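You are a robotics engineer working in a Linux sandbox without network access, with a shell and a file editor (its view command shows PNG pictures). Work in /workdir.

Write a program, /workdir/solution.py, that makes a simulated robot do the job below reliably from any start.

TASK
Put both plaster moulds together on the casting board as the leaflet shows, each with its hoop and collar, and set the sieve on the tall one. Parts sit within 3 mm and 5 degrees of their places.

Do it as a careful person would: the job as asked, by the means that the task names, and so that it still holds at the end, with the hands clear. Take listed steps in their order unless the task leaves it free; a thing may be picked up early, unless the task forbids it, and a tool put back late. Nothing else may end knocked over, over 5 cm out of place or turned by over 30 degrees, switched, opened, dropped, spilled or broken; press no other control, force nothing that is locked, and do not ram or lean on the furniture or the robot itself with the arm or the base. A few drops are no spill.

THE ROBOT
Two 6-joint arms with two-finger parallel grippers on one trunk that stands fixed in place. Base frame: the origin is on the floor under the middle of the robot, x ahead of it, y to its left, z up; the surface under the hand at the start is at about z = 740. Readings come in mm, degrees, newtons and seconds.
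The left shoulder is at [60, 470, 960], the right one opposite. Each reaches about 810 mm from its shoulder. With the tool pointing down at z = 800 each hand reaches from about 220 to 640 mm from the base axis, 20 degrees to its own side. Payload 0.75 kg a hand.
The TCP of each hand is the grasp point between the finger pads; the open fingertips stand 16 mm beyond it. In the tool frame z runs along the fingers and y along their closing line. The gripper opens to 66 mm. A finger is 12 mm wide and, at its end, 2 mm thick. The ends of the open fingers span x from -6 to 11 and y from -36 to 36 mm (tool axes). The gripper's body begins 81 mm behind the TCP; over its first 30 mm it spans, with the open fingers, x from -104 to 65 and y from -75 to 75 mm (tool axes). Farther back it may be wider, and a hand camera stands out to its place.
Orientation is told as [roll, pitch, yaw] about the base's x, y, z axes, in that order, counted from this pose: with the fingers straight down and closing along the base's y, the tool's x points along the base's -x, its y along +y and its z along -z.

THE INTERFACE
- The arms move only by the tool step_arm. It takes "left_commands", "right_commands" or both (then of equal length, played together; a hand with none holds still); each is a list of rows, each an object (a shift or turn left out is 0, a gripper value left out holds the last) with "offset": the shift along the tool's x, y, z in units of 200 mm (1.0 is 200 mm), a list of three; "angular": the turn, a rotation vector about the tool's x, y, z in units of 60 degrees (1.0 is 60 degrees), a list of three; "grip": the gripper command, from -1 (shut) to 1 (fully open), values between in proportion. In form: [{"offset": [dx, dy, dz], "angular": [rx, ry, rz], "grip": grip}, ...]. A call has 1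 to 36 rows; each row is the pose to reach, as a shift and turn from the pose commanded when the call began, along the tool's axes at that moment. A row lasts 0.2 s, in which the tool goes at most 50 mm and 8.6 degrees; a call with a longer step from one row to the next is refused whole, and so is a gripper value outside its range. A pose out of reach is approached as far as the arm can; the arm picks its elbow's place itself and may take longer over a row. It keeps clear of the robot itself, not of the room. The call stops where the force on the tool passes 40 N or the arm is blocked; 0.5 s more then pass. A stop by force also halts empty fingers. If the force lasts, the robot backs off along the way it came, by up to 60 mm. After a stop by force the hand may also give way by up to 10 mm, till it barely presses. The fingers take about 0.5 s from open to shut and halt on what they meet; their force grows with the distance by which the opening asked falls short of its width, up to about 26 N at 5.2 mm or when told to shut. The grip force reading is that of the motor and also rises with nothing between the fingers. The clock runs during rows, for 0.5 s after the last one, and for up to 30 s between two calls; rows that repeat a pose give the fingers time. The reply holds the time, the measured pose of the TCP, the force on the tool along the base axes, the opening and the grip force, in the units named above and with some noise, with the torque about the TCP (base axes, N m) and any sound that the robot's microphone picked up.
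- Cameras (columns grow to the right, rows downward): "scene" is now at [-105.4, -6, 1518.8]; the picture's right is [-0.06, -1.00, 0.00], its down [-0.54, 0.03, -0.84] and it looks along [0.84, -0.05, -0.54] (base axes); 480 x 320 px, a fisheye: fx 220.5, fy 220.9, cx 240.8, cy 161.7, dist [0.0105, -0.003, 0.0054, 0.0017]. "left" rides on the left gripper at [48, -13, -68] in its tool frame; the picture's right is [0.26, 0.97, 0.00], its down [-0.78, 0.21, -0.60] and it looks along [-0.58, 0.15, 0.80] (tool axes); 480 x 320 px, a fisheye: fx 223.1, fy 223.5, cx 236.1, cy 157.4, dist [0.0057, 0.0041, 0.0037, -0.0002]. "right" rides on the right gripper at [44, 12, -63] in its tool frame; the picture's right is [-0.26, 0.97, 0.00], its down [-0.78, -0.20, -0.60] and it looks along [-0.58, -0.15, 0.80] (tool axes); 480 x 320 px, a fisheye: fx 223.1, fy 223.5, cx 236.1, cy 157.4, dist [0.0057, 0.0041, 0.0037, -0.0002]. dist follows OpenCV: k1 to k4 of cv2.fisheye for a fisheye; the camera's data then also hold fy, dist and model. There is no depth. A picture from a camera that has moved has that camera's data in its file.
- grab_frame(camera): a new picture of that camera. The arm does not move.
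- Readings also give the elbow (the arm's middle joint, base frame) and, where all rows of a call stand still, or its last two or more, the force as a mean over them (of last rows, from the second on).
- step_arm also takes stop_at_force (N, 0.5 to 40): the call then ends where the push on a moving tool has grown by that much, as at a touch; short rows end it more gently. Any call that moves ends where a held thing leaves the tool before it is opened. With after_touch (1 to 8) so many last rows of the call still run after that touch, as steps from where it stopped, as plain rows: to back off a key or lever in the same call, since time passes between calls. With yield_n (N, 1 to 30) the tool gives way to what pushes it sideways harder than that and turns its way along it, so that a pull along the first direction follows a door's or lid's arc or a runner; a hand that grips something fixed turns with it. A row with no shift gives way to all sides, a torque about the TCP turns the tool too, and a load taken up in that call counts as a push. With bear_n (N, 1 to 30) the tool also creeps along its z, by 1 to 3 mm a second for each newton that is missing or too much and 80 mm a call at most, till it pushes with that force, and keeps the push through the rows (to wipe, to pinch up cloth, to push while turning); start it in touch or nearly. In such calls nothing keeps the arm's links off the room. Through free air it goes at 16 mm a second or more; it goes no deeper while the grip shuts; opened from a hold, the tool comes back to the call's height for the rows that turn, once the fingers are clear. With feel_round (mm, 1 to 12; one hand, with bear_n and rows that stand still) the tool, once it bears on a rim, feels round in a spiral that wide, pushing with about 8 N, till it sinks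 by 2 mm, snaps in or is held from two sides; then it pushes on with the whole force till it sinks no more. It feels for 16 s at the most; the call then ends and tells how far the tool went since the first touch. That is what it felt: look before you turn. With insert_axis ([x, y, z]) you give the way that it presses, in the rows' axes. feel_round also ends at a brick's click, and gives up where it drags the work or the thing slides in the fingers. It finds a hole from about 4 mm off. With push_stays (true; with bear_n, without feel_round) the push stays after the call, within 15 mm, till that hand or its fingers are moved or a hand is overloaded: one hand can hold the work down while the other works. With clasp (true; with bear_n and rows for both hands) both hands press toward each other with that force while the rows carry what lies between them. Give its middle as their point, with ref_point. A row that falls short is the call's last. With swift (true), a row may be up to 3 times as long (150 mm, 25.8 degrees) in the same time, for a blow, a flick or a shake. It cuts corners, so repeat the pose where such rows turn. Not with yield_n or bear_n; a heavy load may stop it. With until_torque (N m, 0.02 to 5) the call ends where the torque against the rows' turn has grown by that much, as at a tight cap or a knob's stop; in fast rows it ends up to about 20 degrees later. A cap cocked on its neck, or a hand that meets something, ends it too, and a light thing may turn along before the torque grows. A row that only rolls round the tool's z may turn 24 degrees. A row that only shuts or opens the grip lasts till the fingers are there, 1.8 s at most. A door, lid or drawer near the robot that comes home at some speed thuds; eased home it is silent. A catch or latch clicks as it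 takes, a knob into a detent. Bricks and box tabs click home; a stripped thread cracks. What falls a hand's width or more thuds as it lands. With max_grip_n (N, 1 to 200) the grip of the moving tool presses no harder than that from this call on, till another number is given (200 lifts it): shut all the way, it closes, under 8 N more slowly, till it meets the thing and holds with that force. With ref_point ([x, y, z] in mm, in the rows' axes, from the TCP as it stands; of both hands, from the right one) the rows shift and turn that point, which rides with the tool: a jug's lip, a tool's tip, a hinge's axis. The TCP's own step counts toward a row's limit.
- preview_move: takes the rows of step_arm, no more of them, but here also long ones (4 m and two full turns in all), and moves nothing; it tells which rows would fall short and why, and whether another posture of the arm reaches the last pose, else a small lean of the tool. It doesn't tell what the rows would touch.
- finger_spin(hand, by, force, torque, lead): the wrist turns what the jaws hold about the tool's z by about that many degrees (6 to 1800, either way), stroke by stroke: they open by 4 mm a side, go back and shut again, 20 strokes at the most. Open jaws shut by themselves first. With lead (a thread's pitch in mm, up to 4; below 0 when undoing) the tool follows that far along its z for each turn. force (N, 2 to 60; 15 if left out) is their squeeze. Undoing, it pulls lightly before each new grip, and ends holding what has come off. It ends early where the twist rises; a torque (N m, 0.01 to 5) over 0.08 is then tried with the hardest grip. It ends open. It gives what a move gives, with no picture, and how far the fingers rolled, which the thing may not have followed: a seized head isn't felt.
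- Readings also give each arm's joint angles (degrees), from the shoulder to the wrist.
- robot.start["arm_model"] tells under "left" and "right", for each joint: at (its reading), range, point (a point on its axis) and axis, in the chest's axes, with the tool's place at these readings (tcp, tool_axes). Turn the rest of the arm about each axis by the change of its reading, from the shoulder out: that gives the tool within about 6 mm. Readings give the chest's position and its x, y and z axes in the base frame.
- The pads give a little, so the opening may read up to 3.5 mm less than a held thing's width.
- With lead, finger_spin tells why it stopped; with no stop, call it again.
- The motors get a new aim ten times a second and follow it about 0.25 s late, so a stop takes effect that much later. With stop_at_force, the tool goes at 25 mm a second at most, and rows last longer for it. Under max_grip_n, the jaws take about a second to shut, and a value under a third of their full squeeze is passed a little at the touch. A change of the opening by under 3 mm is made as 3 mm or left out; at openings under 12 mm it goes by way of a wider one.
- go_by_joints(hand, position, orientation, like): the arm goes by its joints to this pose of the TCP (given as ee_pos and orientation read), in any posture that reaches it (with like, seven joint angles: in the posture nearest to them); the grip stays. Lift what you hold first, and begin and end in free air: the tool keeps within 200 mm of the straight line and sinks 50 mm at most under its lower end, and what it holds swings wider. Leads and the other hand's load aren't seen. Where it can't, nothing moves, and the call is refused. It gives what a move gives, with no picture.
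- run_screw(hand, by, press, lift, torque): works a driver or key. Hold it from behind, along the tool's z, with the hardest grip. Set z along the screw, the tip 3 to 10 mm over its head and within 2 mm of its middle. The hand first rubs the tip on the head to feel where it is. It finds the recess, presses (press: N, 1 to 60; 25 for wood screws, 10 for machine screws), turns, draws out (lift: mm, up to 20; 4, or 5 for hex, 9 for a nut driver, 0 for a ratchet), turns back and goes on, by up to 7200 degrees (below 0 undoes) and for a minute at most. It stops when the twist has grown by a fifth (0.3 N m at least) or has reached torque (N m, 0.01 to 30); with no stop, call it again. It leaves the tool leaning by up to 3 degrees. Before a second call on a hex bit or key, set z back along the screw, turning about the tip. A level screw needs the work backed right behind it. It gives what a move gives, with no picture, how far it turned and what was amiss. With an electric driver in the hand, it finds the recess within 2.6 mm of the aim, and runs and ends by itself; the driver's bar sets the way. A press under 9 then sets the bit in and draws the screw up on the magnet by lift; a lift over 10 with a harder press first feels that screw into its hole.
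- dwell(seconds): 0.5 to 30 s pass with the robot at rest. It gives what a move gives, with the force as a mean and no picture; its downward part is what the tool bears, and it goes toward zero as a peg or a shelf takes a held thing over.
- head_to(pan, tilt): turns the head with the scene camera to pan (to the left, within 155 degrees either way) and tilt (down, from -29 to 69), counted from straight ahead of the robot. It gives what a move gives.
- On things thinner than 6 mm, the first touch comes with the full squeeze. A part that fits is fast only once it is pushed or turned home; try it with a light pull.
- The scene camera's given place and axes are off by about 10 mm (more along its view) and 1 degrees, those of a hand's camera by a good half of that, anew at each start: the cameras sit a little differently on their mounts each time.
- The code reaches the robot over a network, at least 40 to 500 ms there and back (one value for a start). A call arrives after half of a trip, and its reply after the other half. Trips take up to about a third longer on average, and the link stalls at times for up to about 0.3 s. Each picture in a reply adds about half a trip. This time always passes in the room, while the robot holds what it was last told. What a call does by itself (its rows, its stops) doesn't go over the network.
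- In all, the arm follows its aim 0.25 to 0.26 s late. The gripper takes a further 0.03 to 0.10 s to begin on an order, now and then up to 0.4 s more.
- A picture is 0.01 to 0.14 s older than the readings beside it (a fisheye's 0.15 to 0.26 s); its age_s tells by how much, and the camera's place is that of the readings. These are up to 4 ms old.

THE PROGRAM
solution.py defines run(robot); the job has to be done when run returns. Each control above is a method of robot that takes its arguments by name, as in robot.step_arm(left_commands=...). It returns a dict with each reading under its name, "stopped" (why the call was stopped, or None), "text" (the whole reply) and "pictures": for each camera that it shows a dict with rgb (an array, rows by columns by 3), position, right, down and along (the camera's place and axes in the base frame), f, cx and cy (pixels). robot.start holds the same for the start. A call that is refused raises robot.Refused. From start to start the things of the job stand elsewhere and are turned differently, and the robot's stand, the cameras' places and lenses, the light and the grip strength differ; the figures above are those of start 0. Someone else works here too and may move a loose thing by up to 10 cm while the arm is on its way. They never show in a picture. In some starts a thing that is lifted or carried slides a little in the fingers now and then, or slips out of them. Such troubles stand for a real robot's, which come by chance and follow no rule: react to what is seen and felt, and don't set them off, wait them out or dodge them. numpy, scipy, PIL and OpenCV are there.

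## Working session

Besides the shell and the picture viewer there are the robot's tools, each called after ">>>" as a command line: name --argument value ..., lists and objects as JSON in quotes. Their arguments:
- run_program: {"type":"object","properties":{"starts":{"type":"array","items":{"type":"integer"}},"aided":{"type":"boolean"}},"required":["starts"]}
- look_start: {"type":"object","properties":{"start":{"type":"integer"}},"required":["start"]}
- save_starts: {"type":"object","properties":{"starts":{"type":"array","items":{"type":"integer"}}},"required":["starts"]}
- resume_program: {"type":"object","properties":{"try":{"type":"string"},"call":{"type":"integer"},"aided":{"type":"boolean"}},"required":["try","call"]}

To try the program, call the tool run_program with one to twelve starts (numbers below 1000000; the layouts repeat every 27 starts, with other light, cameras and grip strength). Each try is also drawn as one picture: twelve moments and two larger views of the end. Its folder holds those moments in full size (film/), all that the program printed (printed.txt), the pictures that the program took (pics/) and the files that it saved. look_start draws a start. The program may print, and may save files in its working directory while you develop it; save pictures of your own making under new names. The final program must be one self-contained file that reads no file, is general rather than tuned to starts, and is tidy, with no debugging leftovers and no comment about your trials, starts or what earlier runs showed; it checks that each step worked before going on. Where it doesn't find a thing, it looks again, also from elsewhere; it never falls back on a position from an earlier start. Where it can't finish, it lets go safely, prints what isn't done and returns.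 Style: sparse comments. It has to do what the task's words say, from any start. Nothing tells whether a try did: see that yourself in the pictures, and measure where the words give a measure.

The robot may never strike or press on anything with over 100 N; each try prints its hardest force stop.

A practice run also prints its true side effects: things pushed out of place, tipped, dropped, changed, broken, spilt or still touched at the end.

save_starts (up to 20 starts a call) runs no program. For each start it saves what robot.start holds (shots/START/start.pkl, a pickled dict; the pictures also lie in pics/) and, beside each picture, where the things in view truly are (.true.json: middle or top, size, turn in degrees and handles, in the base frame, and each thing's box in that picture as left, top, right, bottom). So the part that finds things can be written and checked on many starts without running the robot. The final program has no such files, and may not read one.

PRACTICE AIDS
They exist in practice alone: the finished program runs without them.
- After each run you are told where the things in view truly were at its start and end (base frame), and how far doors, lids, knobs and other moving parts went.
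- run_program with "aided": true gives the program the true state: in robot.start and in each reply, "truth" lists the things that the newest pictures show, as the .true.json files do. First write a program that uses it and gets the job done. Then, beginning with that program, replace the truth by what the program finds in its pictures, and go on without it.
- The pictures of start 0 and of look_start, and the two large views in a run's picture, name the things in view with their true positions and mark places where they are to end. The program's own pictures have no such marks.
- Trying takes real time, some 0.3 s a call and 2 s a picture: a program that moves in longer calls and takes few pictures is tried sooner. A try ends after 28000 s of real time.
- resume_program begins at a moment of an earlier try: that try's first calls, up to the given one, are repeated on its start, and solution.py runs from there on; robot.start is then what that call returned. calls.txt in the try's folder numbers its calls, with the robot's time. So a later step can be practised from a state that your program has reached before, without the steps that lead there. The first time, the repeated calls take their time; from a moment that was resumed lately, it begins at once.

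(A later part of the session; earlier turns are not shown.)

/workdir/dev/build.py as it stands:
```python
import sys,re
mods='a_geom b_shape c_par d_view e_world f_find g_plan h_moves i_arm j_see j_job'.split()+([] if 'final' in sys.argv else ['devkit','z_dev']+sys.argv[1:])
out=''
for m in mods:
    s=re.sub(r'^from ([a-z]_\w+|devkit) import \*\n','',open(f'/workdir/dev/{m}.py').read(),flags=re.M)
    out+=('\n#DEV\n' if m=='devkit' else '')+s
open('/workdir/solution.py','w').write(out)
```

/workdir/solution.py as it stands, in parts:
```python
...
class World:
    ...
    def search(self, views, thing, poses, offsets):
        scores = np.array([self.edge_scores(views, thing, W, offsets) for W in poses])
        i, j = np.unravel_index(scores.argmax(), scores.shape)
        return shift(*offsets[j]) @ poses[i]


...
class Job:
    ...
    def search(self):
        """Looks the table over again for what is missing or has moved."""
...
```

View /workdir/runs/031_start264/film.png

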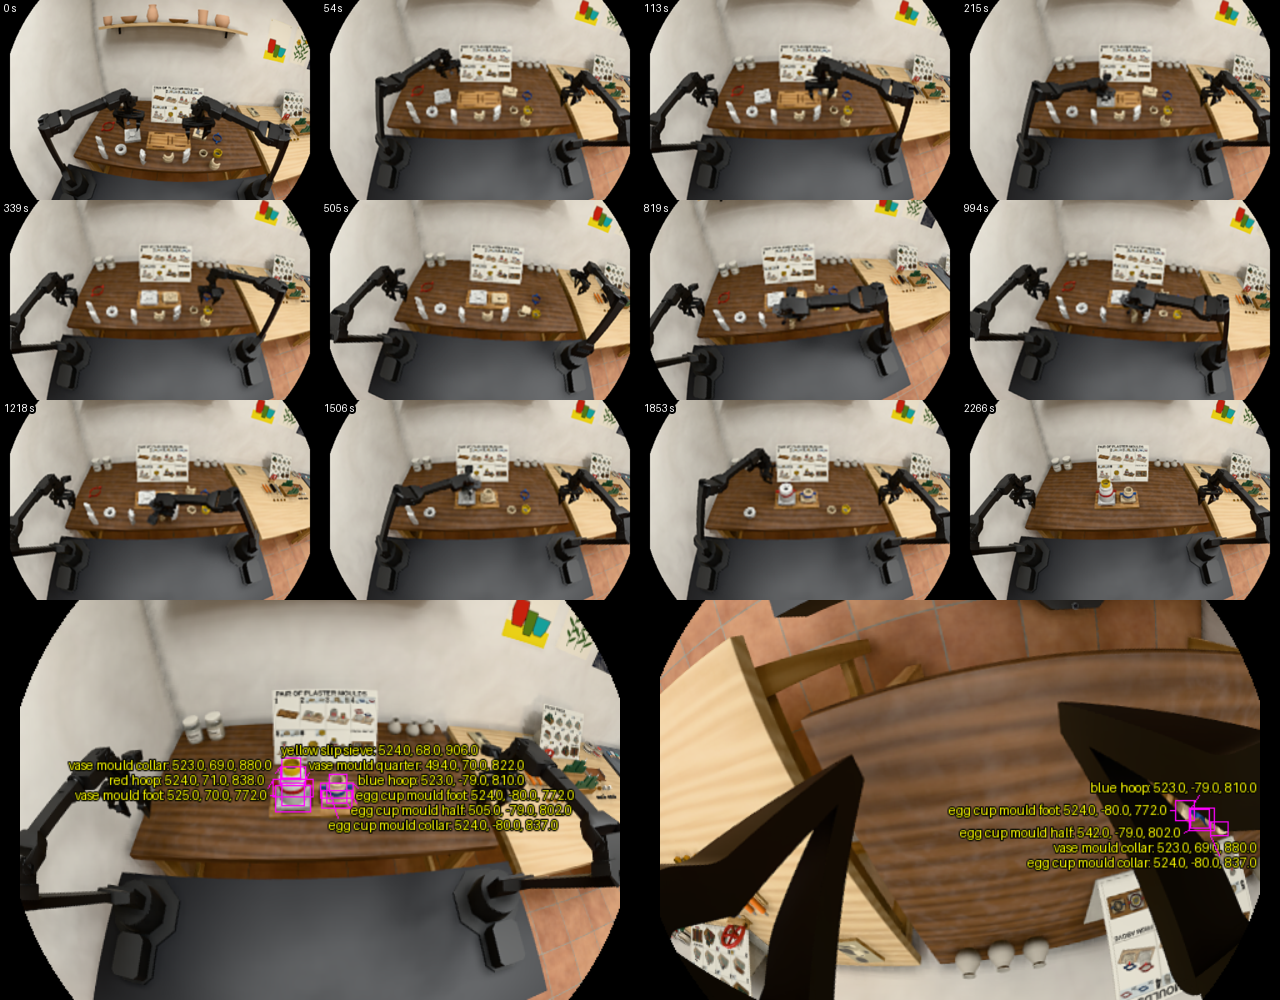

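```bash
cd /workdir/dev; python3 build.py final; cmp ../solution.py ../keep/solution_031_final.py && echo same; grep -c "#DEV" ../solution.py; wc -l ../solution.py
```

```text
same
0
2020 ../solution.py
```

>>> run_program --starts '[401,412,423,434,445,456,467,478,489,500,511,522]'

```text
start 401: the program ran to its end; ended at 1391 s after 768 calls; force stops 0; side effects: none; picture: runs/032_start401/film.png
truly, at the start (base frame, mm): vase mould foot middle [658.0, 306.0, 756.0], turned -68.0 degrees; vase mould quarter middle [353.0, 436.0, 790.0], turned 161.0 degrees; vase mould quarter middle [350.0, 324.0, 790.0], turned -120.0 degrees; vase mould quarter middle [304.0, 215.0, 790.0], turned 81.0 degrees; vase mould quarter middle [337.0, 99.0, 790.0], turned -3.0 degrees; red hoop middle [493.0, 493.0, 748.0], turned 91.0 degrees; vase mould collar middle [480.0, 263.0, 755.0], turned -21.0 degrees; yellow slip sieve middle [357.0, -404.0, 757.0], turned 176.0 degrees; egg cup mould foot middle [597.0, -253.0, 756.0], turned -164.0 degrees; egg cup mould half middle [325.0, -190.0, 770.0], turned -178.0 degrees; egg cup mould half middle [406.0, -293.0, 770.0], turned 97.0 degrees; blue hoop middle [569.0, -402.0, 748.0], turned -89.0 degrees; egg cup mould collar middle [302.0, -81.0, 752.0], turned 5.0 degrees
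truly, at the end (base frame, mm): vase mould foot middle [474.0, 70.0, 772.0], turned -90.0 degrees; vase mould quarter middle [474.0, 100.0, 822.0], turned 179.0 degrees; vase mould quarter middle [444.0, 70.0, 822.0], turned -89.0 degrees; vase mould quarter middle [474.0, 40.0, 822.0], turned 0.0 degrees; vase mould quarter middle [504.0, 70.0, 822.0], turned 89.0 degrees; red hoop middle [474.0, 70.0, 838.0], turned 90.0 degrees; vase mould collar middle [474.0, 71.0, 880.0], turned -36.0 degrees; yellow slip sieve middle [474.0, 72.0, 906.0], turned -48.0 degrees; egg cup mould foot middle [476.0, -79.0, 772.0], turned -90.0 degrees; egg cup mould half middle [457.0, -79.0, 802.0], turned -91.0 degrees; blue hoop middle [476.0, -79.0, 810.0], turned -90.0 degrees; egg cup mould collar middle [475.0, -80.0, 837.0], turned -12.0 degrees
the efoot is not where it was
Both moulds are together, with the sieve on the tall one.

start 412: the program ran to its end; ended at 1482 s after 740 calls; force stops 0; side effects: none; picture: runs/032_start412/film.png
truly, at the start (base frame, mm): vase mould foot middle [548.0, 275.0, 756.0], turned -105.0 degrees; vase mould quarter middle [287.0, 212.0, 790.0], turned 66.0 degrees; vase mould quarter middle [311.0, 325.0, 790.0], turned -105.0 degrees; vase mould quarter middle [390.0, 481.0, 790.0], turned 29.0 degrees; vase mould quarter middle [589.0, 45.0, 790.0], turned 64.0 degrees; red hoop middle [574.0, 493.0, 748.0], turned 84.0 degrees; vase mould collar middle [393.0, 197.0, 755.0], turned -5.0 degrees; yellow slip sieve middle [301.0, -323.0, 757.0], turned -123.0 degrees; egg cup mould foot middle [516.0, -261.0, 756.0], turned -125.0 degrees; egg cup mould half middle [351.0, -21.0, 770.0], turned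 105.0 degrees; egg cup mould half middle [316.0, -115.0, 770.0], turned 10.0 degrees; blue hoop middle [498.0, -527.0, 748.0], turned -41.0 degrees; egg cup mould collar middle [320.0, -200.0, 752.0], turned -19.0 degrees
truly, at the end (base frame, mm): vase mould foot middle [475.0, 70.0, 772.0], turned -90.0 degrees; vase mould quarter middle [505.0, 69.0, 822.0], turned 90.0 degrees; vase mould quarter middle [445.0, 69.0, 822.0], turned -90.0 degrees; vase mould quarter middle [475.0, 100.0, 822.0], turned -180.0 degrees; vase mould quarter middle [475.0, 39.0, 822.0], turned 0.0 degrees; red hoop middle [474.0, 70.0, 838.0], turned -90.0 degrees; vase mould collar middle [475.0, 69.0, 880.0], turned -1.0 degrees; yellow slip sieve middle [474.0, 69.0, 906.0], turned -5.0 degrees; egg cup mould foot middle [475.0, -79.0, 772.0], turned -90.0 degrees; egg cup mould half middle [493.0, -79.0, 802.0], turned 90.0 degrees; egg cup mould half middle [457.0, -80.0, 802.0], turned -90.0 degrees; blue hoop middle [476.0, -79.0, 810.0], turned -89.0 degrees; egg cup mould collar middle [474.0, -80.0, 837.0], turned 63.0 degrees
Both moulds are together, with the sieve on the tall one.

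start 423: the program ran to its end; ended at 1839 s after 883 calls; force stops 0; side effects: none; picture: runs/032_start423/film.png
truly, at the start (base frame, mm): vase mould foot middle [569.0, 287.0, 756.0], turned -90.0 degrees; vase mould quarter middle [403.0, 558.0, 790.0], turned -89.0 degrees; vase mould quarter middle [313.0, 389.0, 790.0], turned 95.0 degrees; vase mould quarter middle [352.0, 136.0, 790.0], turned 118.0 degrees; vase mould quarter middle [301.0, -71.0, 790.0], turned -39.0 degrees; red hoop middle [589.0, 499.0, 748.0], turned 60.0 degrees; vase mould collar middle [405.0, 327.0, 755.0], turned -126.0 degrees; yellow slip sieve middle [614.0, -226.0, 757.0], turned 25.0 degrees; egg cup mould foot middle [356.0, -301.0, 756.0], turned 141.0 degrees; egg cup mould half middle [616.0, 58.0, 770.0], turned -117.0 degrees; egg cup mould half middle [621.0, -57.0, 770.0], turned 67.0 degrees; blue hoop middle [657.0, -415.0, 748.0], turned -30.0 degrees; egg cup mould collar middle [490.0, -171.0, 752.0], turned 122.0 degrees
truly, at the end (base frame, mm): vase mould foot middle [475.0, 120.0, 772.0], turned -90.0 degrees; vase mould quarter middle [444.0, 120.0, 822.0], turned -89.0 degrees; vase mould quarter middle [475.0, 91.0, 822.0], turned 0.0 degrees; vase mould quarter middle [505.0, 121.0, 822.0], turned 90.0 degrees; vase mould quarter middle [474.0, 150.0, 822.0], turned 179.0 degrees; red hoop middle [475.0, 120.0, 838.0], turned 89.0 degrees; vase mould collar middle [474.0, 121.0, 880.0], turned -141.0 degrees; yellow slip sieve middle [473.0, 121.0, 906.0], turned 40.0 degrees; egg cup mould foot middle [474.0, -30.0, 772.0], turned 90.0 degrees; egg cup mould half middle [457.0, -30.0, 802.0], turned -89.0 degrees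; blue hoop middle [474.0, -29.0, 810.0], turned 90.0 degrees; egg cup mould collar middle [475.0, -29.0, 837.0], turned 138.0 degrees
the left arm was stopped (stopped in row 1 (left hand): the held thing left the tool; the commanded pose is now the measured one)
Both moulds are together, with the sieve on the tall one.

start 434: the program ran to its end; ended at 1666 s after 807 calls; force stops 0; side effects: none; picture: runs/032_start434/film.png
truly, at the start (base frame, mm): vase mould foot middle [563.0, 298.0, 756.0], turned -23.0 degrees; vase mould quarter middle [373.0, 483.0, 790.0], turned -152.0 degrees; vase mould quarter middle [298.0, 274.0, 790.0], turned -121.0 degrees; vase mould quarter middle [363.0, 74.0, 790.0], turned -158.0 degrees; vase mould quarter middle [288.0, 178.0, 790.0], turned -75.0 degrees; red hoop middle [595.0, 476.0, 748.0], turned -47.0 degrees; vase mould collar middle [404.0, 314.0, 755.0], turned -170.0 degrees; yellow slip sieve middle [610.0, -147.0, 757.0], turned -45.0 degrees; egg cup mould foot middle [573.0, -283.0, 756.0], turned 164.0 degrees; egg cup mould half middle [578.0, 86.0, 770.0], turned -61.0 degrees; egg cup mould half middle [292.0, -366.0, 770.0], turned -17.0 degrees; blue hoop middle [572.0, -451.0, 748.0], turned 75.0 degrees; egg cup mould collar middle [353.0, -201.0, 752.0], turned -27.0 degrees
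truly, at the end (base frame, mm): vase mould foot middle [476.0, 120.0, 772.0], turned 0.0 degrees; vase mould quarter middle [476.0, 149.0, 822.0], turned 180.0 degrees; vase mould quarter middle [446.0, 119.0, 822.0], turned -90.0 degrees; vase mould quarter middle [506.0, 119.0, 822.0], turned 90.0 degrees; vase mould quarter middle [476.0, 89.0, 822.0], turned 1.0 degrees; red hoop middle [476.0, 119.0, 838.0], turned -90.0 degrees; vase mould collar middle [475.0, 119.0, 880.0], turned 167.0 degrees; yellow slip sieve middle [475.0, 120.0, 906.0], turned 90.0 degrees; egg cup mould foot middle [475.0, -31.0, 772.0], turned 90.0 degrees; egg cup mould half middle [457.0, -32.0, 802.0], turned -89.0 degrees; blue hoop middle [475.0, -31.0, 810.0], turned 90.0 degrees; egg cup mould collar middle [475.0, -31.0, 837.0], turned -102.0 degrees
the efoot is not where it was
Both moulds are together, with the sieve on the tall one.

start 445: the program ran to its end; ended at 1490 s after 781 calls; force stops 0; side effects: none; picture: runs/032_start445/film.png
truly, at the start (base frame, mm): vase mould foot middle [604.0, 265.0, 756.0], turned -94.0 degrees; vase mould quarter middle [445.0, 407.0, 790.0], turned 88.0 degrees; vase mould quarter middle [488.0, 488.0, 790.0], turned 15.0 degrees; vase mould quarter middle [359.0, 196.0, 790.0], turned -97.0 degrees; vase mould quarter middle [321.0, -67.0, 790.0], turned -27.0 degrees; red hoop middle [709.0, 426.0, 748.0], turned 150.0 degrees; vase mould collar middle [465.0, 255.0, 755.0], turned -99.0 degrees; yellow slip sieve middle [341.0, -328.0, 757.0], turned -8.0 degrees; egg cup mould foot middle [700.0, -291.0, 756.0], turned 19.0 degrees; egg cup mould half middle [513.0, -323.0, 770.0], turned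 22.0 degrees; egg cup mould half middle [393.0, -196.0, 770.0], turned 81.0 degrees; blue hoop middle [633.0, -497.0, 748.0], turned -120.0 degrees; egg cup mould collar middle [489.0, -219.0, 752.0], turned 111.0 degrees
truly, at the end (base frame, mm): vase mould foot middle [525.0, 70.0, 772.0], turned -90.0 degrees; vase mould quarter middle [525.0, 100.0, 822.0], turned 179.0 degrees; vase mould quarter middle [495.0, 71.0, 822.0], turned -89.0 degrees; vase mould quarter middle [525.0, 40.0, 822.0], turned 1.0 degrees; red hoop middle [526.0, 70.0, 838.0], turned 90.0 degrees; vase mould collar middle [525.0, 71.0, 880.0], turned -52.0 degrees; yellow slip sieve middle [524.0, 71.0, 906.0], turned -81.0 degrees; egg cup mould foot middle [526.0, -79.0, 772.0], turned 90.0 degrees; egg cup mould half middle [507.0, -80.0, 802.0], turned -90.0 degrees; blue hoop middle [526.0, -80.0, 810.0], turned -92.0 degrees; egg cup mould collar middle [526.0, -80.0, 837.0], turned 81.0 degrees
Both moulds are together, with the sieve on the tall one.

start 456: the program ran to its end; ended at 1883 s after 961 calls; force stops 0; side effects: none; picture: runs/032_start456/film.png
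truly, at the start (base frame, mm): vase mould foot middle [578.0, 308.0, 756.0], turned -8.0 degrees; vase mould quarter middle [416.0, 444.0, 790.0], turned -111.0 degrees; vase mould quarter middle [286.0, 353.0, 790.0], turned 149.0 degrees; vase mould quarter middle [313.0, 237.0, 790.0], turned -45.0 degrees; vase mould quarter middle [315.0, 159.0, 790.0], turned -171.0 degrees; red hoop middle [543.0, 582.0, 748.0], turned -168.0 degrees; vase mould collar middle [421.0, 281.0, 755.0], turned -68.0 degrees; yellow slip sieve middle [327.0, -365.0, 757.0], turned -132.0 degrees; egg cup mould foot middle [549.0, -190.0, 756.0], turned 112.0 degrees; egg cup mould half middle [298.0, 84.0, 770.0], turned -88.0 degrees; egg cup mould half middle [365.0, -216.0, 770.0], turned 60.0 degrees; blue hoop middle [538.0, -341.0, 748.0], turned 6.0 degrees; egg cup mould collar middle [309.0, -87.0, 752.0], turned 11.0 degrees; leaflet middle [746.0, -52.0, 873.0], turned -88.0 degrees
truly, at the end (base frame, mm): vase mould foot middle [475.0, 120.0, 772.0], turned 0.0 degrees; vase mould quarter middle [476.0, 90.0, 822.0], turned 0.0 degrees; vase mould quarter middle [475.0, 151.0, 822.0], turned -180.0 degrees; vase mould quarter middle [506.0, 120.0, 822.0], turned 90.0 degrees; vase mould quarter middle [446.0, 120.0, 822.0], turned -90.0 degrees; red hoop middle [476.0, 120.0, 838.0], turned -91.0 degrees; vase mould collar middle [475.0, 120.0, 880.0], turned -88.0 degrees; yellow slip sieve middle [475.0, 120.0, 906.0], turned 79.0 degrees; egg cup mould foot middle [476.0, -30.0, 772.0], turned 90.0 degrees; egg cup mould half middle [458.0, -30.0, 802.0], turned -90.0 degrees; blue hoop middle [477.0, -30.0, 810.0], turned 90.0 degrees; egg cup mould collar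 middle [477.0, -29.0, 837.0], turned 10.0 degrees
the vfoot is not where it was
the right arm was stopped (stopped in row 11 (right hand): the held thing left the tool; the commanded pose is now the measured one)
Both moulds are together, with the sieve on the tall one.

start 467: the program ran to its end; ended at 1423 s after 722 calls; force stops 0; side effects: none; picture: runs/032_start467/film.png
truly, at the start (base frame, mm): vase mould foot middle [664.0, 308.0, 756.0], turned 156.0 degrees; vase mould quarter middle [530.0, 444.0, 790.0], turned 176.0 degrees; vase mould quarter middle [455.0, 503.0, 790.0], turned 9.0 degrees; vase mould quarter middle [432.0, 330.0, 790.0], turned -87.0 degrees; vase mould quarter middle [431.0, 15.0, 790.0], turned -172.0 degrees; red hoop middle [721.0, 482.0, 748.0], turned 159.0 degrees; vase mould collar middle [519.0, 289.0, 755.0], turned -179.0 degrees; yellow slip sieve middle [515.0, -200.0, 757.0], turned -55.0 degrees; egg cup mould foot middle [645.0, -201.0, 756.0], turned -138.0 degrees; egg cup mould half middle [416.0, -131.0, 770.0], turned 4.0 degrees; egg cup mould half middle [515.0, -292.0, 770.0], turned 168.0 degrees; blue hoop middle [512.0, -460.0, 748.0], turned -51.0 degrees; egg cup mould collar middle [675.0, -344.0, 752.0], turned 82.0 degrees
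truly, at the end (base frame, mm): vase mould foot middle [575.0, 119.0, 772.0], turned 180.0 degrees; vase mould quarter middle [544.0, 119.0, 822.0], turned -89.0 degrees; vase mould quarter middle [575.0, 90.0, 822.0], turned 0.0 degrees; vase mould quarter middle [575.0, 149.0, 822.0], turned 179.0 degrees; red hoop middle [575.0, 119.0, 838.0], turned 90.0 degrees; vase mould collar middle [575.0, 120.0, 880.0], turned 120.0 degrees; yellow slip sieve middle [576.0, 120.0, 906.0], turned -39.0 degrees; egg cup mould foot middle [574.0, -31.0, 772.0], turned -90.0 degrees; egg cup mould half middle [593.0, -31.0, 802.0], turned 90.0 degrees; egg cup mould half middle [557.0, -31.0, 802.0], turned -90.0 degrees; blue hoop middle [575.0, -32.0, 810.0], turned 90.0 degrees; egg cup mould collar middle [574.0, -31.0, 837.0], turned 127.0 degrees
Both moulds are together, with the sieve on the tall one.

start 478: the program ran to its end; ended at 2663 s after 1228 calls; force stops 0; side effects: none; picture: runs/032_start478/film.png
truly, at the start (base frame, mm): vase mould foot middle [575.0, 240.0, 756.0], turned -82.0 degrees; vase mould quarter middle [350.0, 411.0, 790.0], turned 99.0 degrees; vase mould quarter middle [314.0, 304.0, 790.0], turned 119.0 degrees; vase mould quarter middle [295.0, 87.0, 790.0], turned 120.0 degrees; vase mould quarter middle [306.0, -109.0, 790.0], turned 47.0 degrees; red hoop middle [604.0, 423.0, 748.0], turned -65.0 degrees; vase mould collar middle [403.0, 201.0, 755.0], turned 93.0 degrees; yellow slip sieve middle [686.0, -467.0, 757.0], turned 40.0 degrees; egg cup mould foot middle [597.0, -300.0, 756.0], turned -80.0 degrees; egg cup mould half middle [317.0, -13.0, 770.0], turned -59.0 degrees; egg cup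 mould half middle [311.0, -299.0, 770.0], turned -85.0 degrees; blue hoop middle [425.0, -421.0, 748.0], turned -133.0 degrees; egg cup mould collar middle [326.0, -198.0, 752.0], turned 95.0 degrees
truly, at the end (base frame, mm): vase mould foot middle [475.0, 20.0, 772.0], turned -90.0 degrees; vase mould quarter middle [445.0, 20.0, 822.0], turned -89.0 degrees; vase mould quarter middle [475.0, 50.0, 822.0], turned -180.0 degrees; vase mould quarter middle [506.0, 20.0, 822.0], turned 90.0 degrees; vase mould quarter middle [476.0, -10.0, 822.0], turned 1.0 degrees; red hoop middle [476.0, 20.0, 838.0], turned -91.0 degrees; vase mould collar middle [475.0, 19.0, 880.0], turned 30.0 degrees; yellow slip sieve middle [475.0, 19.0, 906.0], turned 71.0 degrees; egg cup mould foot middle [475.0, -130.0, 772.0], turned -90.0 degrees; egg cup mould half middle [494.0, -131.0, 802.0], turned 90.0 degrees; egg cup mould half middle [458.0, -131.0, 802.0], turned -91.0 degrees; blue hoop middle [476.0, -132.0, 810.0], turned -90.0 degrees; egg cup mould collar middle [475.0, -132.0, 837.0], turned 93.0 degrees
the left arm was stopped (stopped in row 9 (left hand): the held thing left the tool; the commanded pose is now the measured one)
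the left arm was stopped (stopped in row 7 (left hand): the held thing left the tool; the commanded pose is now the measured one)
the left arm was stopped (stopped in row 10 (left hand): the held thing left the tool; the commanded pose is now the measured one)
the quarter is not where it was
found no way to bring the vase quarter
the quarter is not where it was
Both moulds are together, with the sieve on the tall one.

start 489: the program ran to its end; ended at 1665 s after 766 calls; force stops 0; side effects: none; picture: runs/032_start489/film.png
truly, at the start (base frame, mm): vase mould foot middle [566.0, 210.0, 756.0], turned -97.0 degrees; vase mould quarter middle [305.0, 254.0, 790.0], turned 161.0 degrees; vase mould quarter middle [360.0, 359.0, 790.0], turned -105.0 degrees; vase mould quarter middle [300.0, -28.0, 790.0], turned -26.0 degrees; vase mould quarter middle [381.0, 96.0, 790.0], turned -92.0 degrees; red hoop middle [656.0, 412.0, 748.0], turned 43.0 degrees; vase mould collar middle [426.0, 242.0, 755.0], turned 170.0 degrees; yellow slip sieve middle [384.0, -322.0, 757.0], turned -141.0 degrees; egg cup mould foot middle [522.0, -288.0, 756.0], turned -147.0 degrees; egg cup mould half middle [305.0, -251.0, 770.0], turned -90.0 degrees; egg cup mould half middle [300.0, -440.0, 770.0], turned 148.0 degrees; blue hoop middle [526.0, -478.0, 748.0], turned 3.0 degrees; egg cup mould collar middle [649.0, -457.0, 752.0], turned -172.0 degrees
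truly, at the end (base frame, mm): vase mould foot middle [476.0, 20.0, 772.0], turned -90.0 degrees; vase mould quarter middle [476.0, 49.0, 822.0], turned 180.0 degrees; vase mould quarter middle [507.0, 19.0, 822.0], turned 90.0 degrees; vase mould quarter middle [476.0, -10.0, 822.0], turned 1.0 degrees; vase mould quarter middle [446.0, 19.0, 822.0], turned -90.0 degrees; red hoop middle [476.0, 19.0, 838.0], turned -90.0 degrees; vase mould collar middle [475.0, 19.0, 880.0], turned 94.0 degrees; yellow slip sieve middle [474.0, 19.0, 906.0], turned 160.0 degrees; egg cup mould foot middle [475.0, -130.0, 772.0], turned -90.0 degrees; egg cup mould half middle [457.0, -131.0, 802.0], turned -90.0 degrees; egg cup mould half middle [493.0, -130.0, 802.0], turned 90.0 degrees; blue hoop middle [476.0, -131.0, 810.0], turned -91.0 degrees; egg cup mould collar middle [475.0, -131.0, 837.0], turned -126.0 degrees
the efoot is not where it was
Both moulds are together, with the sieve on the tall one.

start 500: the program ran to its end; ended at 1444 s after 774 calls; force stops 0; side effects: none; picture: runs/032_start500/film.png
truly, at the start (base frame, mm): vase mould foot middle [640.0, 331.0, 756.0], turned 8.0 degrees; vase mould quarter middle [474.0, 519.0, 790.0], turned -175.0 degrees; vase mould quarter middle [463.0, 446.0, 790.0], turned -39.0 degrees; vase mould quarter middle [419.0, 29.0, 790.0], turned 90.0 degrees; vase mould quarter middle [459.0, 176.0, 790.0], turned -154.0 degrees; red hoop middle [690.0, 535.0, 748.0], turned 5.0 degrees; vase mould collar middle [428.0, 307.0, 755.0], turned -51.0 degrees; yellow slip sieve middle [413.0, -321.0, 757.0], turned 56.0 degrees; egg cup mould foot middle [654.0, -184.0, 756.0], turned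 -95.0 degrees; egg cup mould half middle [413.0, -83.0, 770.0], turned 42.0 degrees; egg cup mould half middle [554.0, -340.0, 770.0], turned -72.0 degrees; blue hoop middle [678.0, -415.0, 748.0], turned -167.0 degrees; egg cup mould collar middle [520.0, -196.0, 752.0], turned 15.0 degrees
truly, at the end (base frame, mm): vase mould foot middle [575.0, 120.0, 772.0], turned 0.0 degrees; vase mould quarter middle [575.0, 150.0, 822.0], turned 180.0 degrees; vase mould quarter middle [575.0, 89.0, 822.0], turned 0.0 degrees; vase mould quarter middle [545.0, 120.0, 822.0], turned -90.0 degrees; red hoop middle [575.0, 119.0, 838.0], turned -89.0 degrees; vase mould collar middle [575.0, 119.0, 880.0], turned -6.0 degrees; yellow slip sieve middle [575.0, 120.0, 906.0], turned -2.0 degrees; egg cup mould foot middle [575.0, -30.0, 772.0], turned -90.0 degrees; egg cup mould half middle [557.0, -31.0, 802.0], turned -91.0 degrees; blue hoop middle [575.0, -32.0, 810.0], turned -90.0 degrees; egg cup mould collar middle [575.0, -30.0, 837.0], turned 60.0 degrees
Both moulds are together, with the sieve on the tall one.

start 511: the program ran to its end; ended at 1683 s after 917 calls; force stops 0; side effects: none; picture: runs/032_start511/film.png
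truly, at the start (base frame, mm): vase mould foot middle [572.0, 359.0, 756.0], turned 21.0 degrees; vase mould quarter middle [454.0, 602.0, 790.0], turned 164.0 degrees; vase mould quarter middle [352.0, 314.0, 790.0], turned -29.0 degrees; vase mould quarter middle [317.0, 151.0, 790.0], turned -97.0 degrees; vase mould quarter middle [406.0, 216.0, 790.0], turned -55.0 degrees; red hoop middle [603.0, 563.0, 748.0], turned 173.0 degrees; vase mould collar middle [422.0, 455.0, 755.0], turned -63.0 degrees; yellow slip sieve middle [401.0, -118.0, 757.0], turned -16.0 degrees; egg cup mould foot middle [601.0, -152.0, 756.0], turned -176.0 degrees; egg cup mould half middle [404.0, 4.0, 770.0], turned -39.0 degrees; egg cup mould half middle [406.0, 80.0, 770.0], turned -170.0 degrees; blue hoop middle [570.0, -357.0, 748.0], turned -104.0 degrees; egg cup mould collar middle [389.0, -338.0, 752.0], turned 8.0 degrees; leaflet middle [786.0, 153.0, 873.0], turned -95.0 degrees
truly, at the end (base frame, mm): vase mould foot middle [526.0, 170.0, 772.0], turned 0.0 degrees; vase mould quarter middle [556.0, 170.0, 822.0], turned 90.0 degrees; vase mould quarter middle [525.0, 199.0, 822.0], turned -180.0 degrees; vase mould quarter middle [496.0, 169.0, 822.0], turned -90.0 degrees; vase mould quarter middle [526.0, 140.0, 822.0], turned 0.0 degrees; red hoop middle [526.0, 170.0, 838.0], turned 91.0 degrees; vase mould collar middle [525.0, 170.0, 880.0], turned -65.0 degrees; yellow slip sieve middle [525.0, 169.0, 906.0], turned 14.0 degrees; egg cup mould foot middle [524.0, 20.0, 772.0], turned -90.0 degrees; egg cup mould half middle [507.0, 20.0, 802.0], turned -90.0 degrees; blue hoop middle [525.0, 20.0, 810.0], turned -90.0 degrees; egg cup mould collar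 middle [525.0, 20.0, 837.0], turned -50.0 degrees
the vfoot is not where it was
the left arm was stopped (stopped in row 27 (left hand): the held thing left the tool; the commanded pose is now the measured one)
Both moulds are together, with the sieve on the tall one.

start 522: the program ran to its end; ended at 2021 s after 947 calls; force stops 0; side effects: none; picture: runs/032_start522/film.png
truly, at the start (base frame, mm): vase mould foot middle [561.0, 273.0, 756.0], turned -7.0 degrees; vase mould quarter middle [432.0, 293.0, 790.0], turned 86.0 degrees; vase mould quarter middle [444.0, 532.0, 790.0], turned 39.0 degrees; vase mould quarter middle [354.0, 91.0, 790.0], turned 157.0 degrees; vase mould quarter middle [322.0, 190.0, 790.0], turned 62.0 degrees; red hoop middle [630.0, 418.0, 748.0], turned -3.0 degrees; vase mould collar middle [353.0, 407.0, 755.0], turned 104.0 degrees; yellow slip sieve middle [351.0, -329.0, 757.0], turned 178.0 degrees; egg cup mould foot middle [542.0, -223.0, 756.0], turned 136.0 degrees; egg cup mould half middle [614.0, 148.0, 770.0], turned 47.0 degrees; egg cup mould half middle [303.0, -37.0, 770.0], turned -74.0 degrees; blue hoop middle [697.0, -376.0, 748.0], turned -112.0 degrees; egg cup mould collar middle [339.0, -199.0, 752.0], turned -82.0 degrees
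truly, at the end (base frame, mm): vase mould foot middle [475.0, 120.0, 772.0], turned 1.0 degrees; vase mould quarter middle [505.0, 120.0, 822.0], turned 91.0 degrees; vase mould quarter middle [476.0, 90.0, 822.0], turned 1.0 degrees; vase mould quarter middle [445.0, 119.0, 822.0], turned -89.0 degrees; vase mould quarter middle [474.0, 149.0, 822.0], turned -180.0 degrees; red hoop middle [474.0, 119.0, 838.0], turned 89.0 degrees; vase mould collar middle [474.0, 120.0, 880.0], turned -1.0 degrees; yellow slip sieve middle [475.0, 120.0, 906.0], turned 14.0 degrees; egg cup mould foot middle [474.0, -30.0, 772.0], turned 90.0 degrees; egg cup mould half middle [457.0, -30.0, 802.0], turned -90.0 degrees; blue hoop middle [476.0, -31.0, 810.0], turned -90.0 degrees; egg cup mould collar middle [475.0, -30.0, 837.0], turned -156.0 degrees
the vcollar is not where it was
Both moulds are together, with the sieve on the tall one.
```

```bash
cd /workdir; cmp solution.py runs/032_start478/solution.py && echo "same file"; ls runs/032_start445 runs/032_start445/film; python3 - <<'E'
import glob,cv2,numpy as np,json,re
rows=[]
for d in sorted(glob.glob('/workdir/runs/032_start*')):
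    P=sorted((p for p in glob.glob(d+'/pics/*.png') if 'scene' not in p),key=lambda p:int(re.search(r'/(\d+)_',p[len(d):]).group(1)))
    ims=[cv2.resize(cv2.imread(p)[::-1,::-1],(300,200),interpolation=cv2.INTER_AREA) for p in (P[-5],P[-4],P[-1])]
    im=np.ascontiguousarray(np.hstack(ims)); cv2.putText(im,d[-3:],(4,20),0,.7,(0,255,255),2); rows.append(im)
cv2.imwrite('/workdir/tmp/a.png',np.vstack([np.hstack(rows[i:i+2]) for i in range(0,12,2)]))
E
```

```text
same file
runs/032_start445:
calls.txt
film
film.png
pics
printed.txt
solution.py

runs/032_start445/film:
00_0s.png
01_37s.png
02_83s.png
03_146s.png
04_246s.png
05_348s.png
06_488s.png
07_677s.png
08_893s.png
09_1103s.png
10_1289s.png
11_1490s.png
```

View /workdir/tmp/a.png

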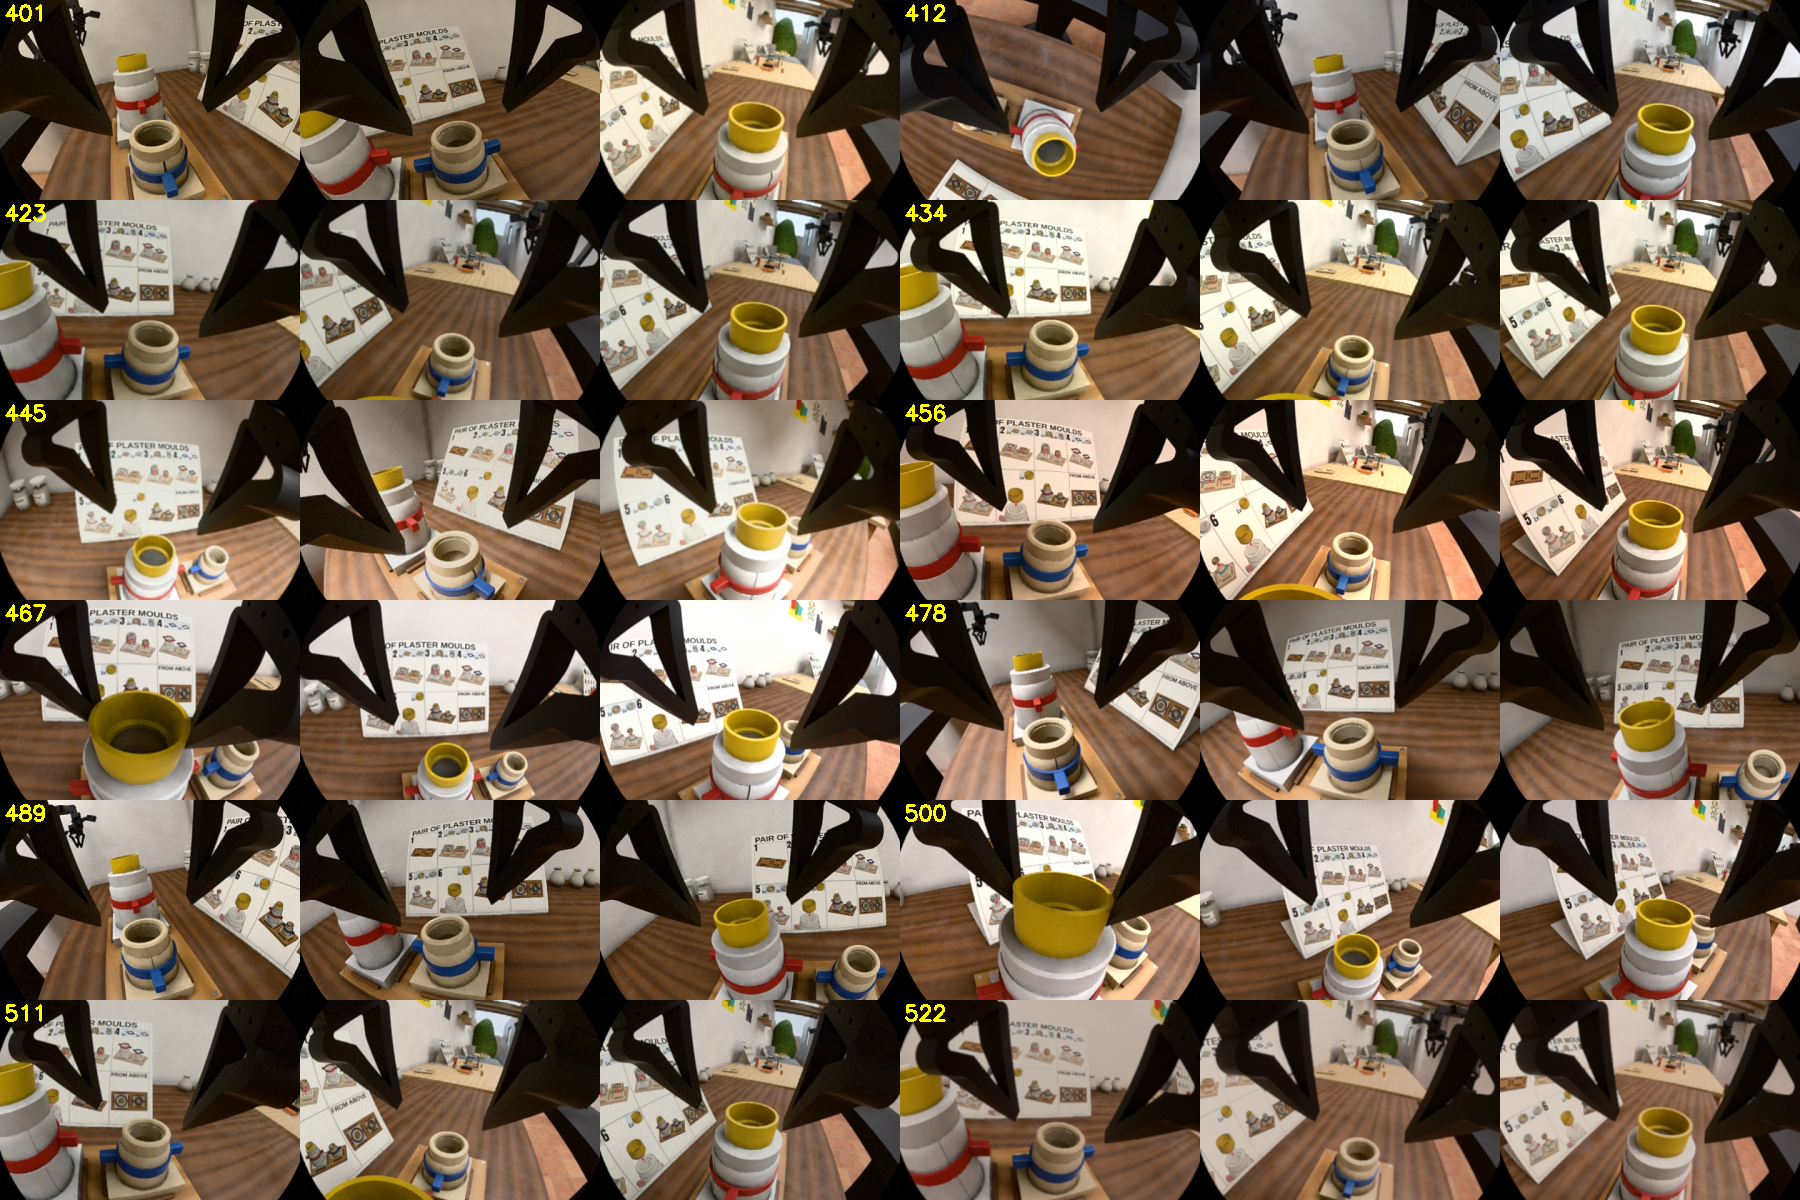

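View /workdir/runs/032_start478/film.png

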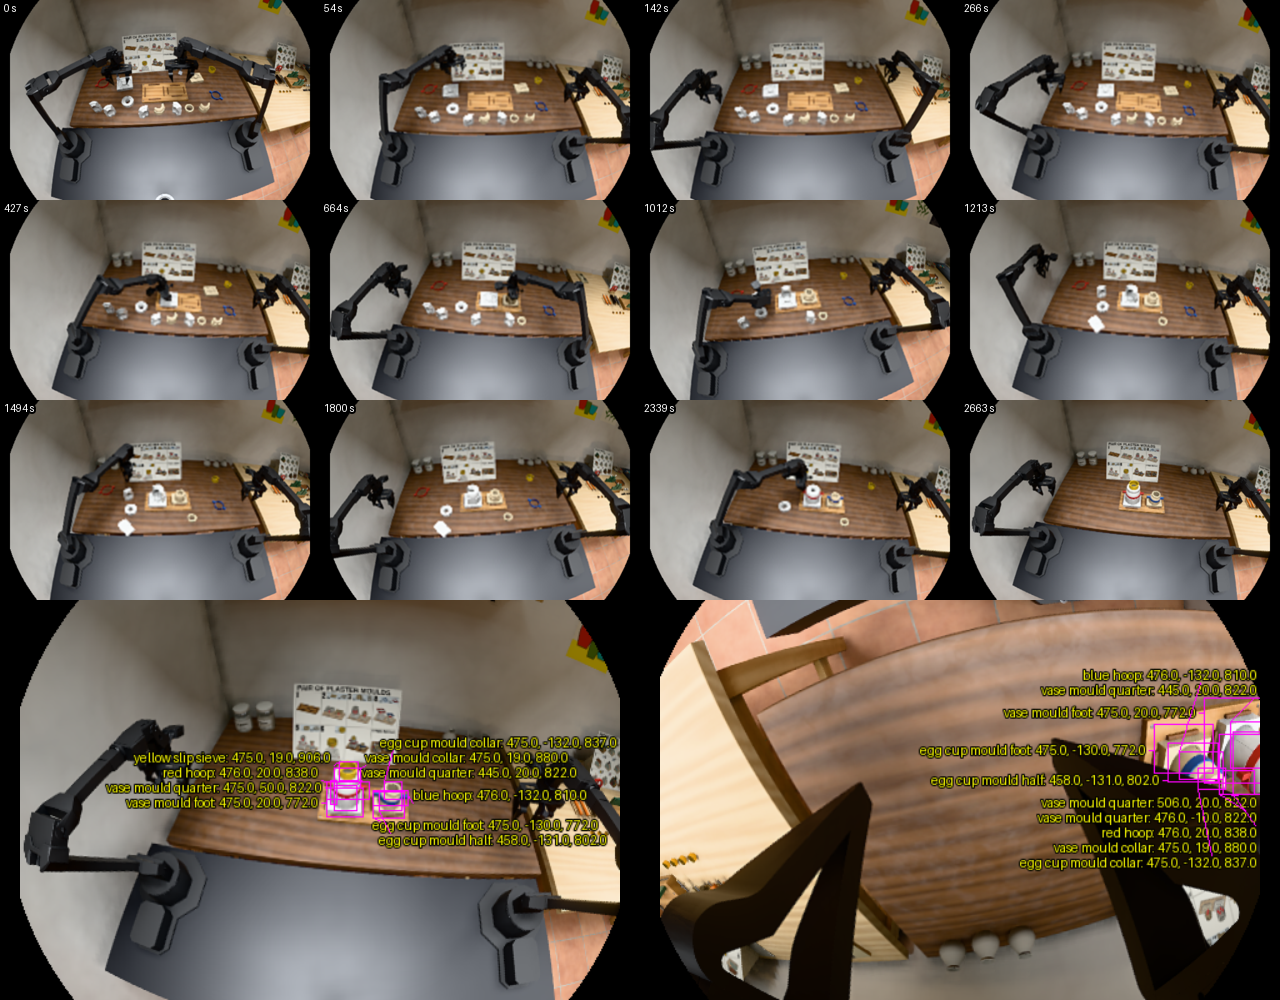

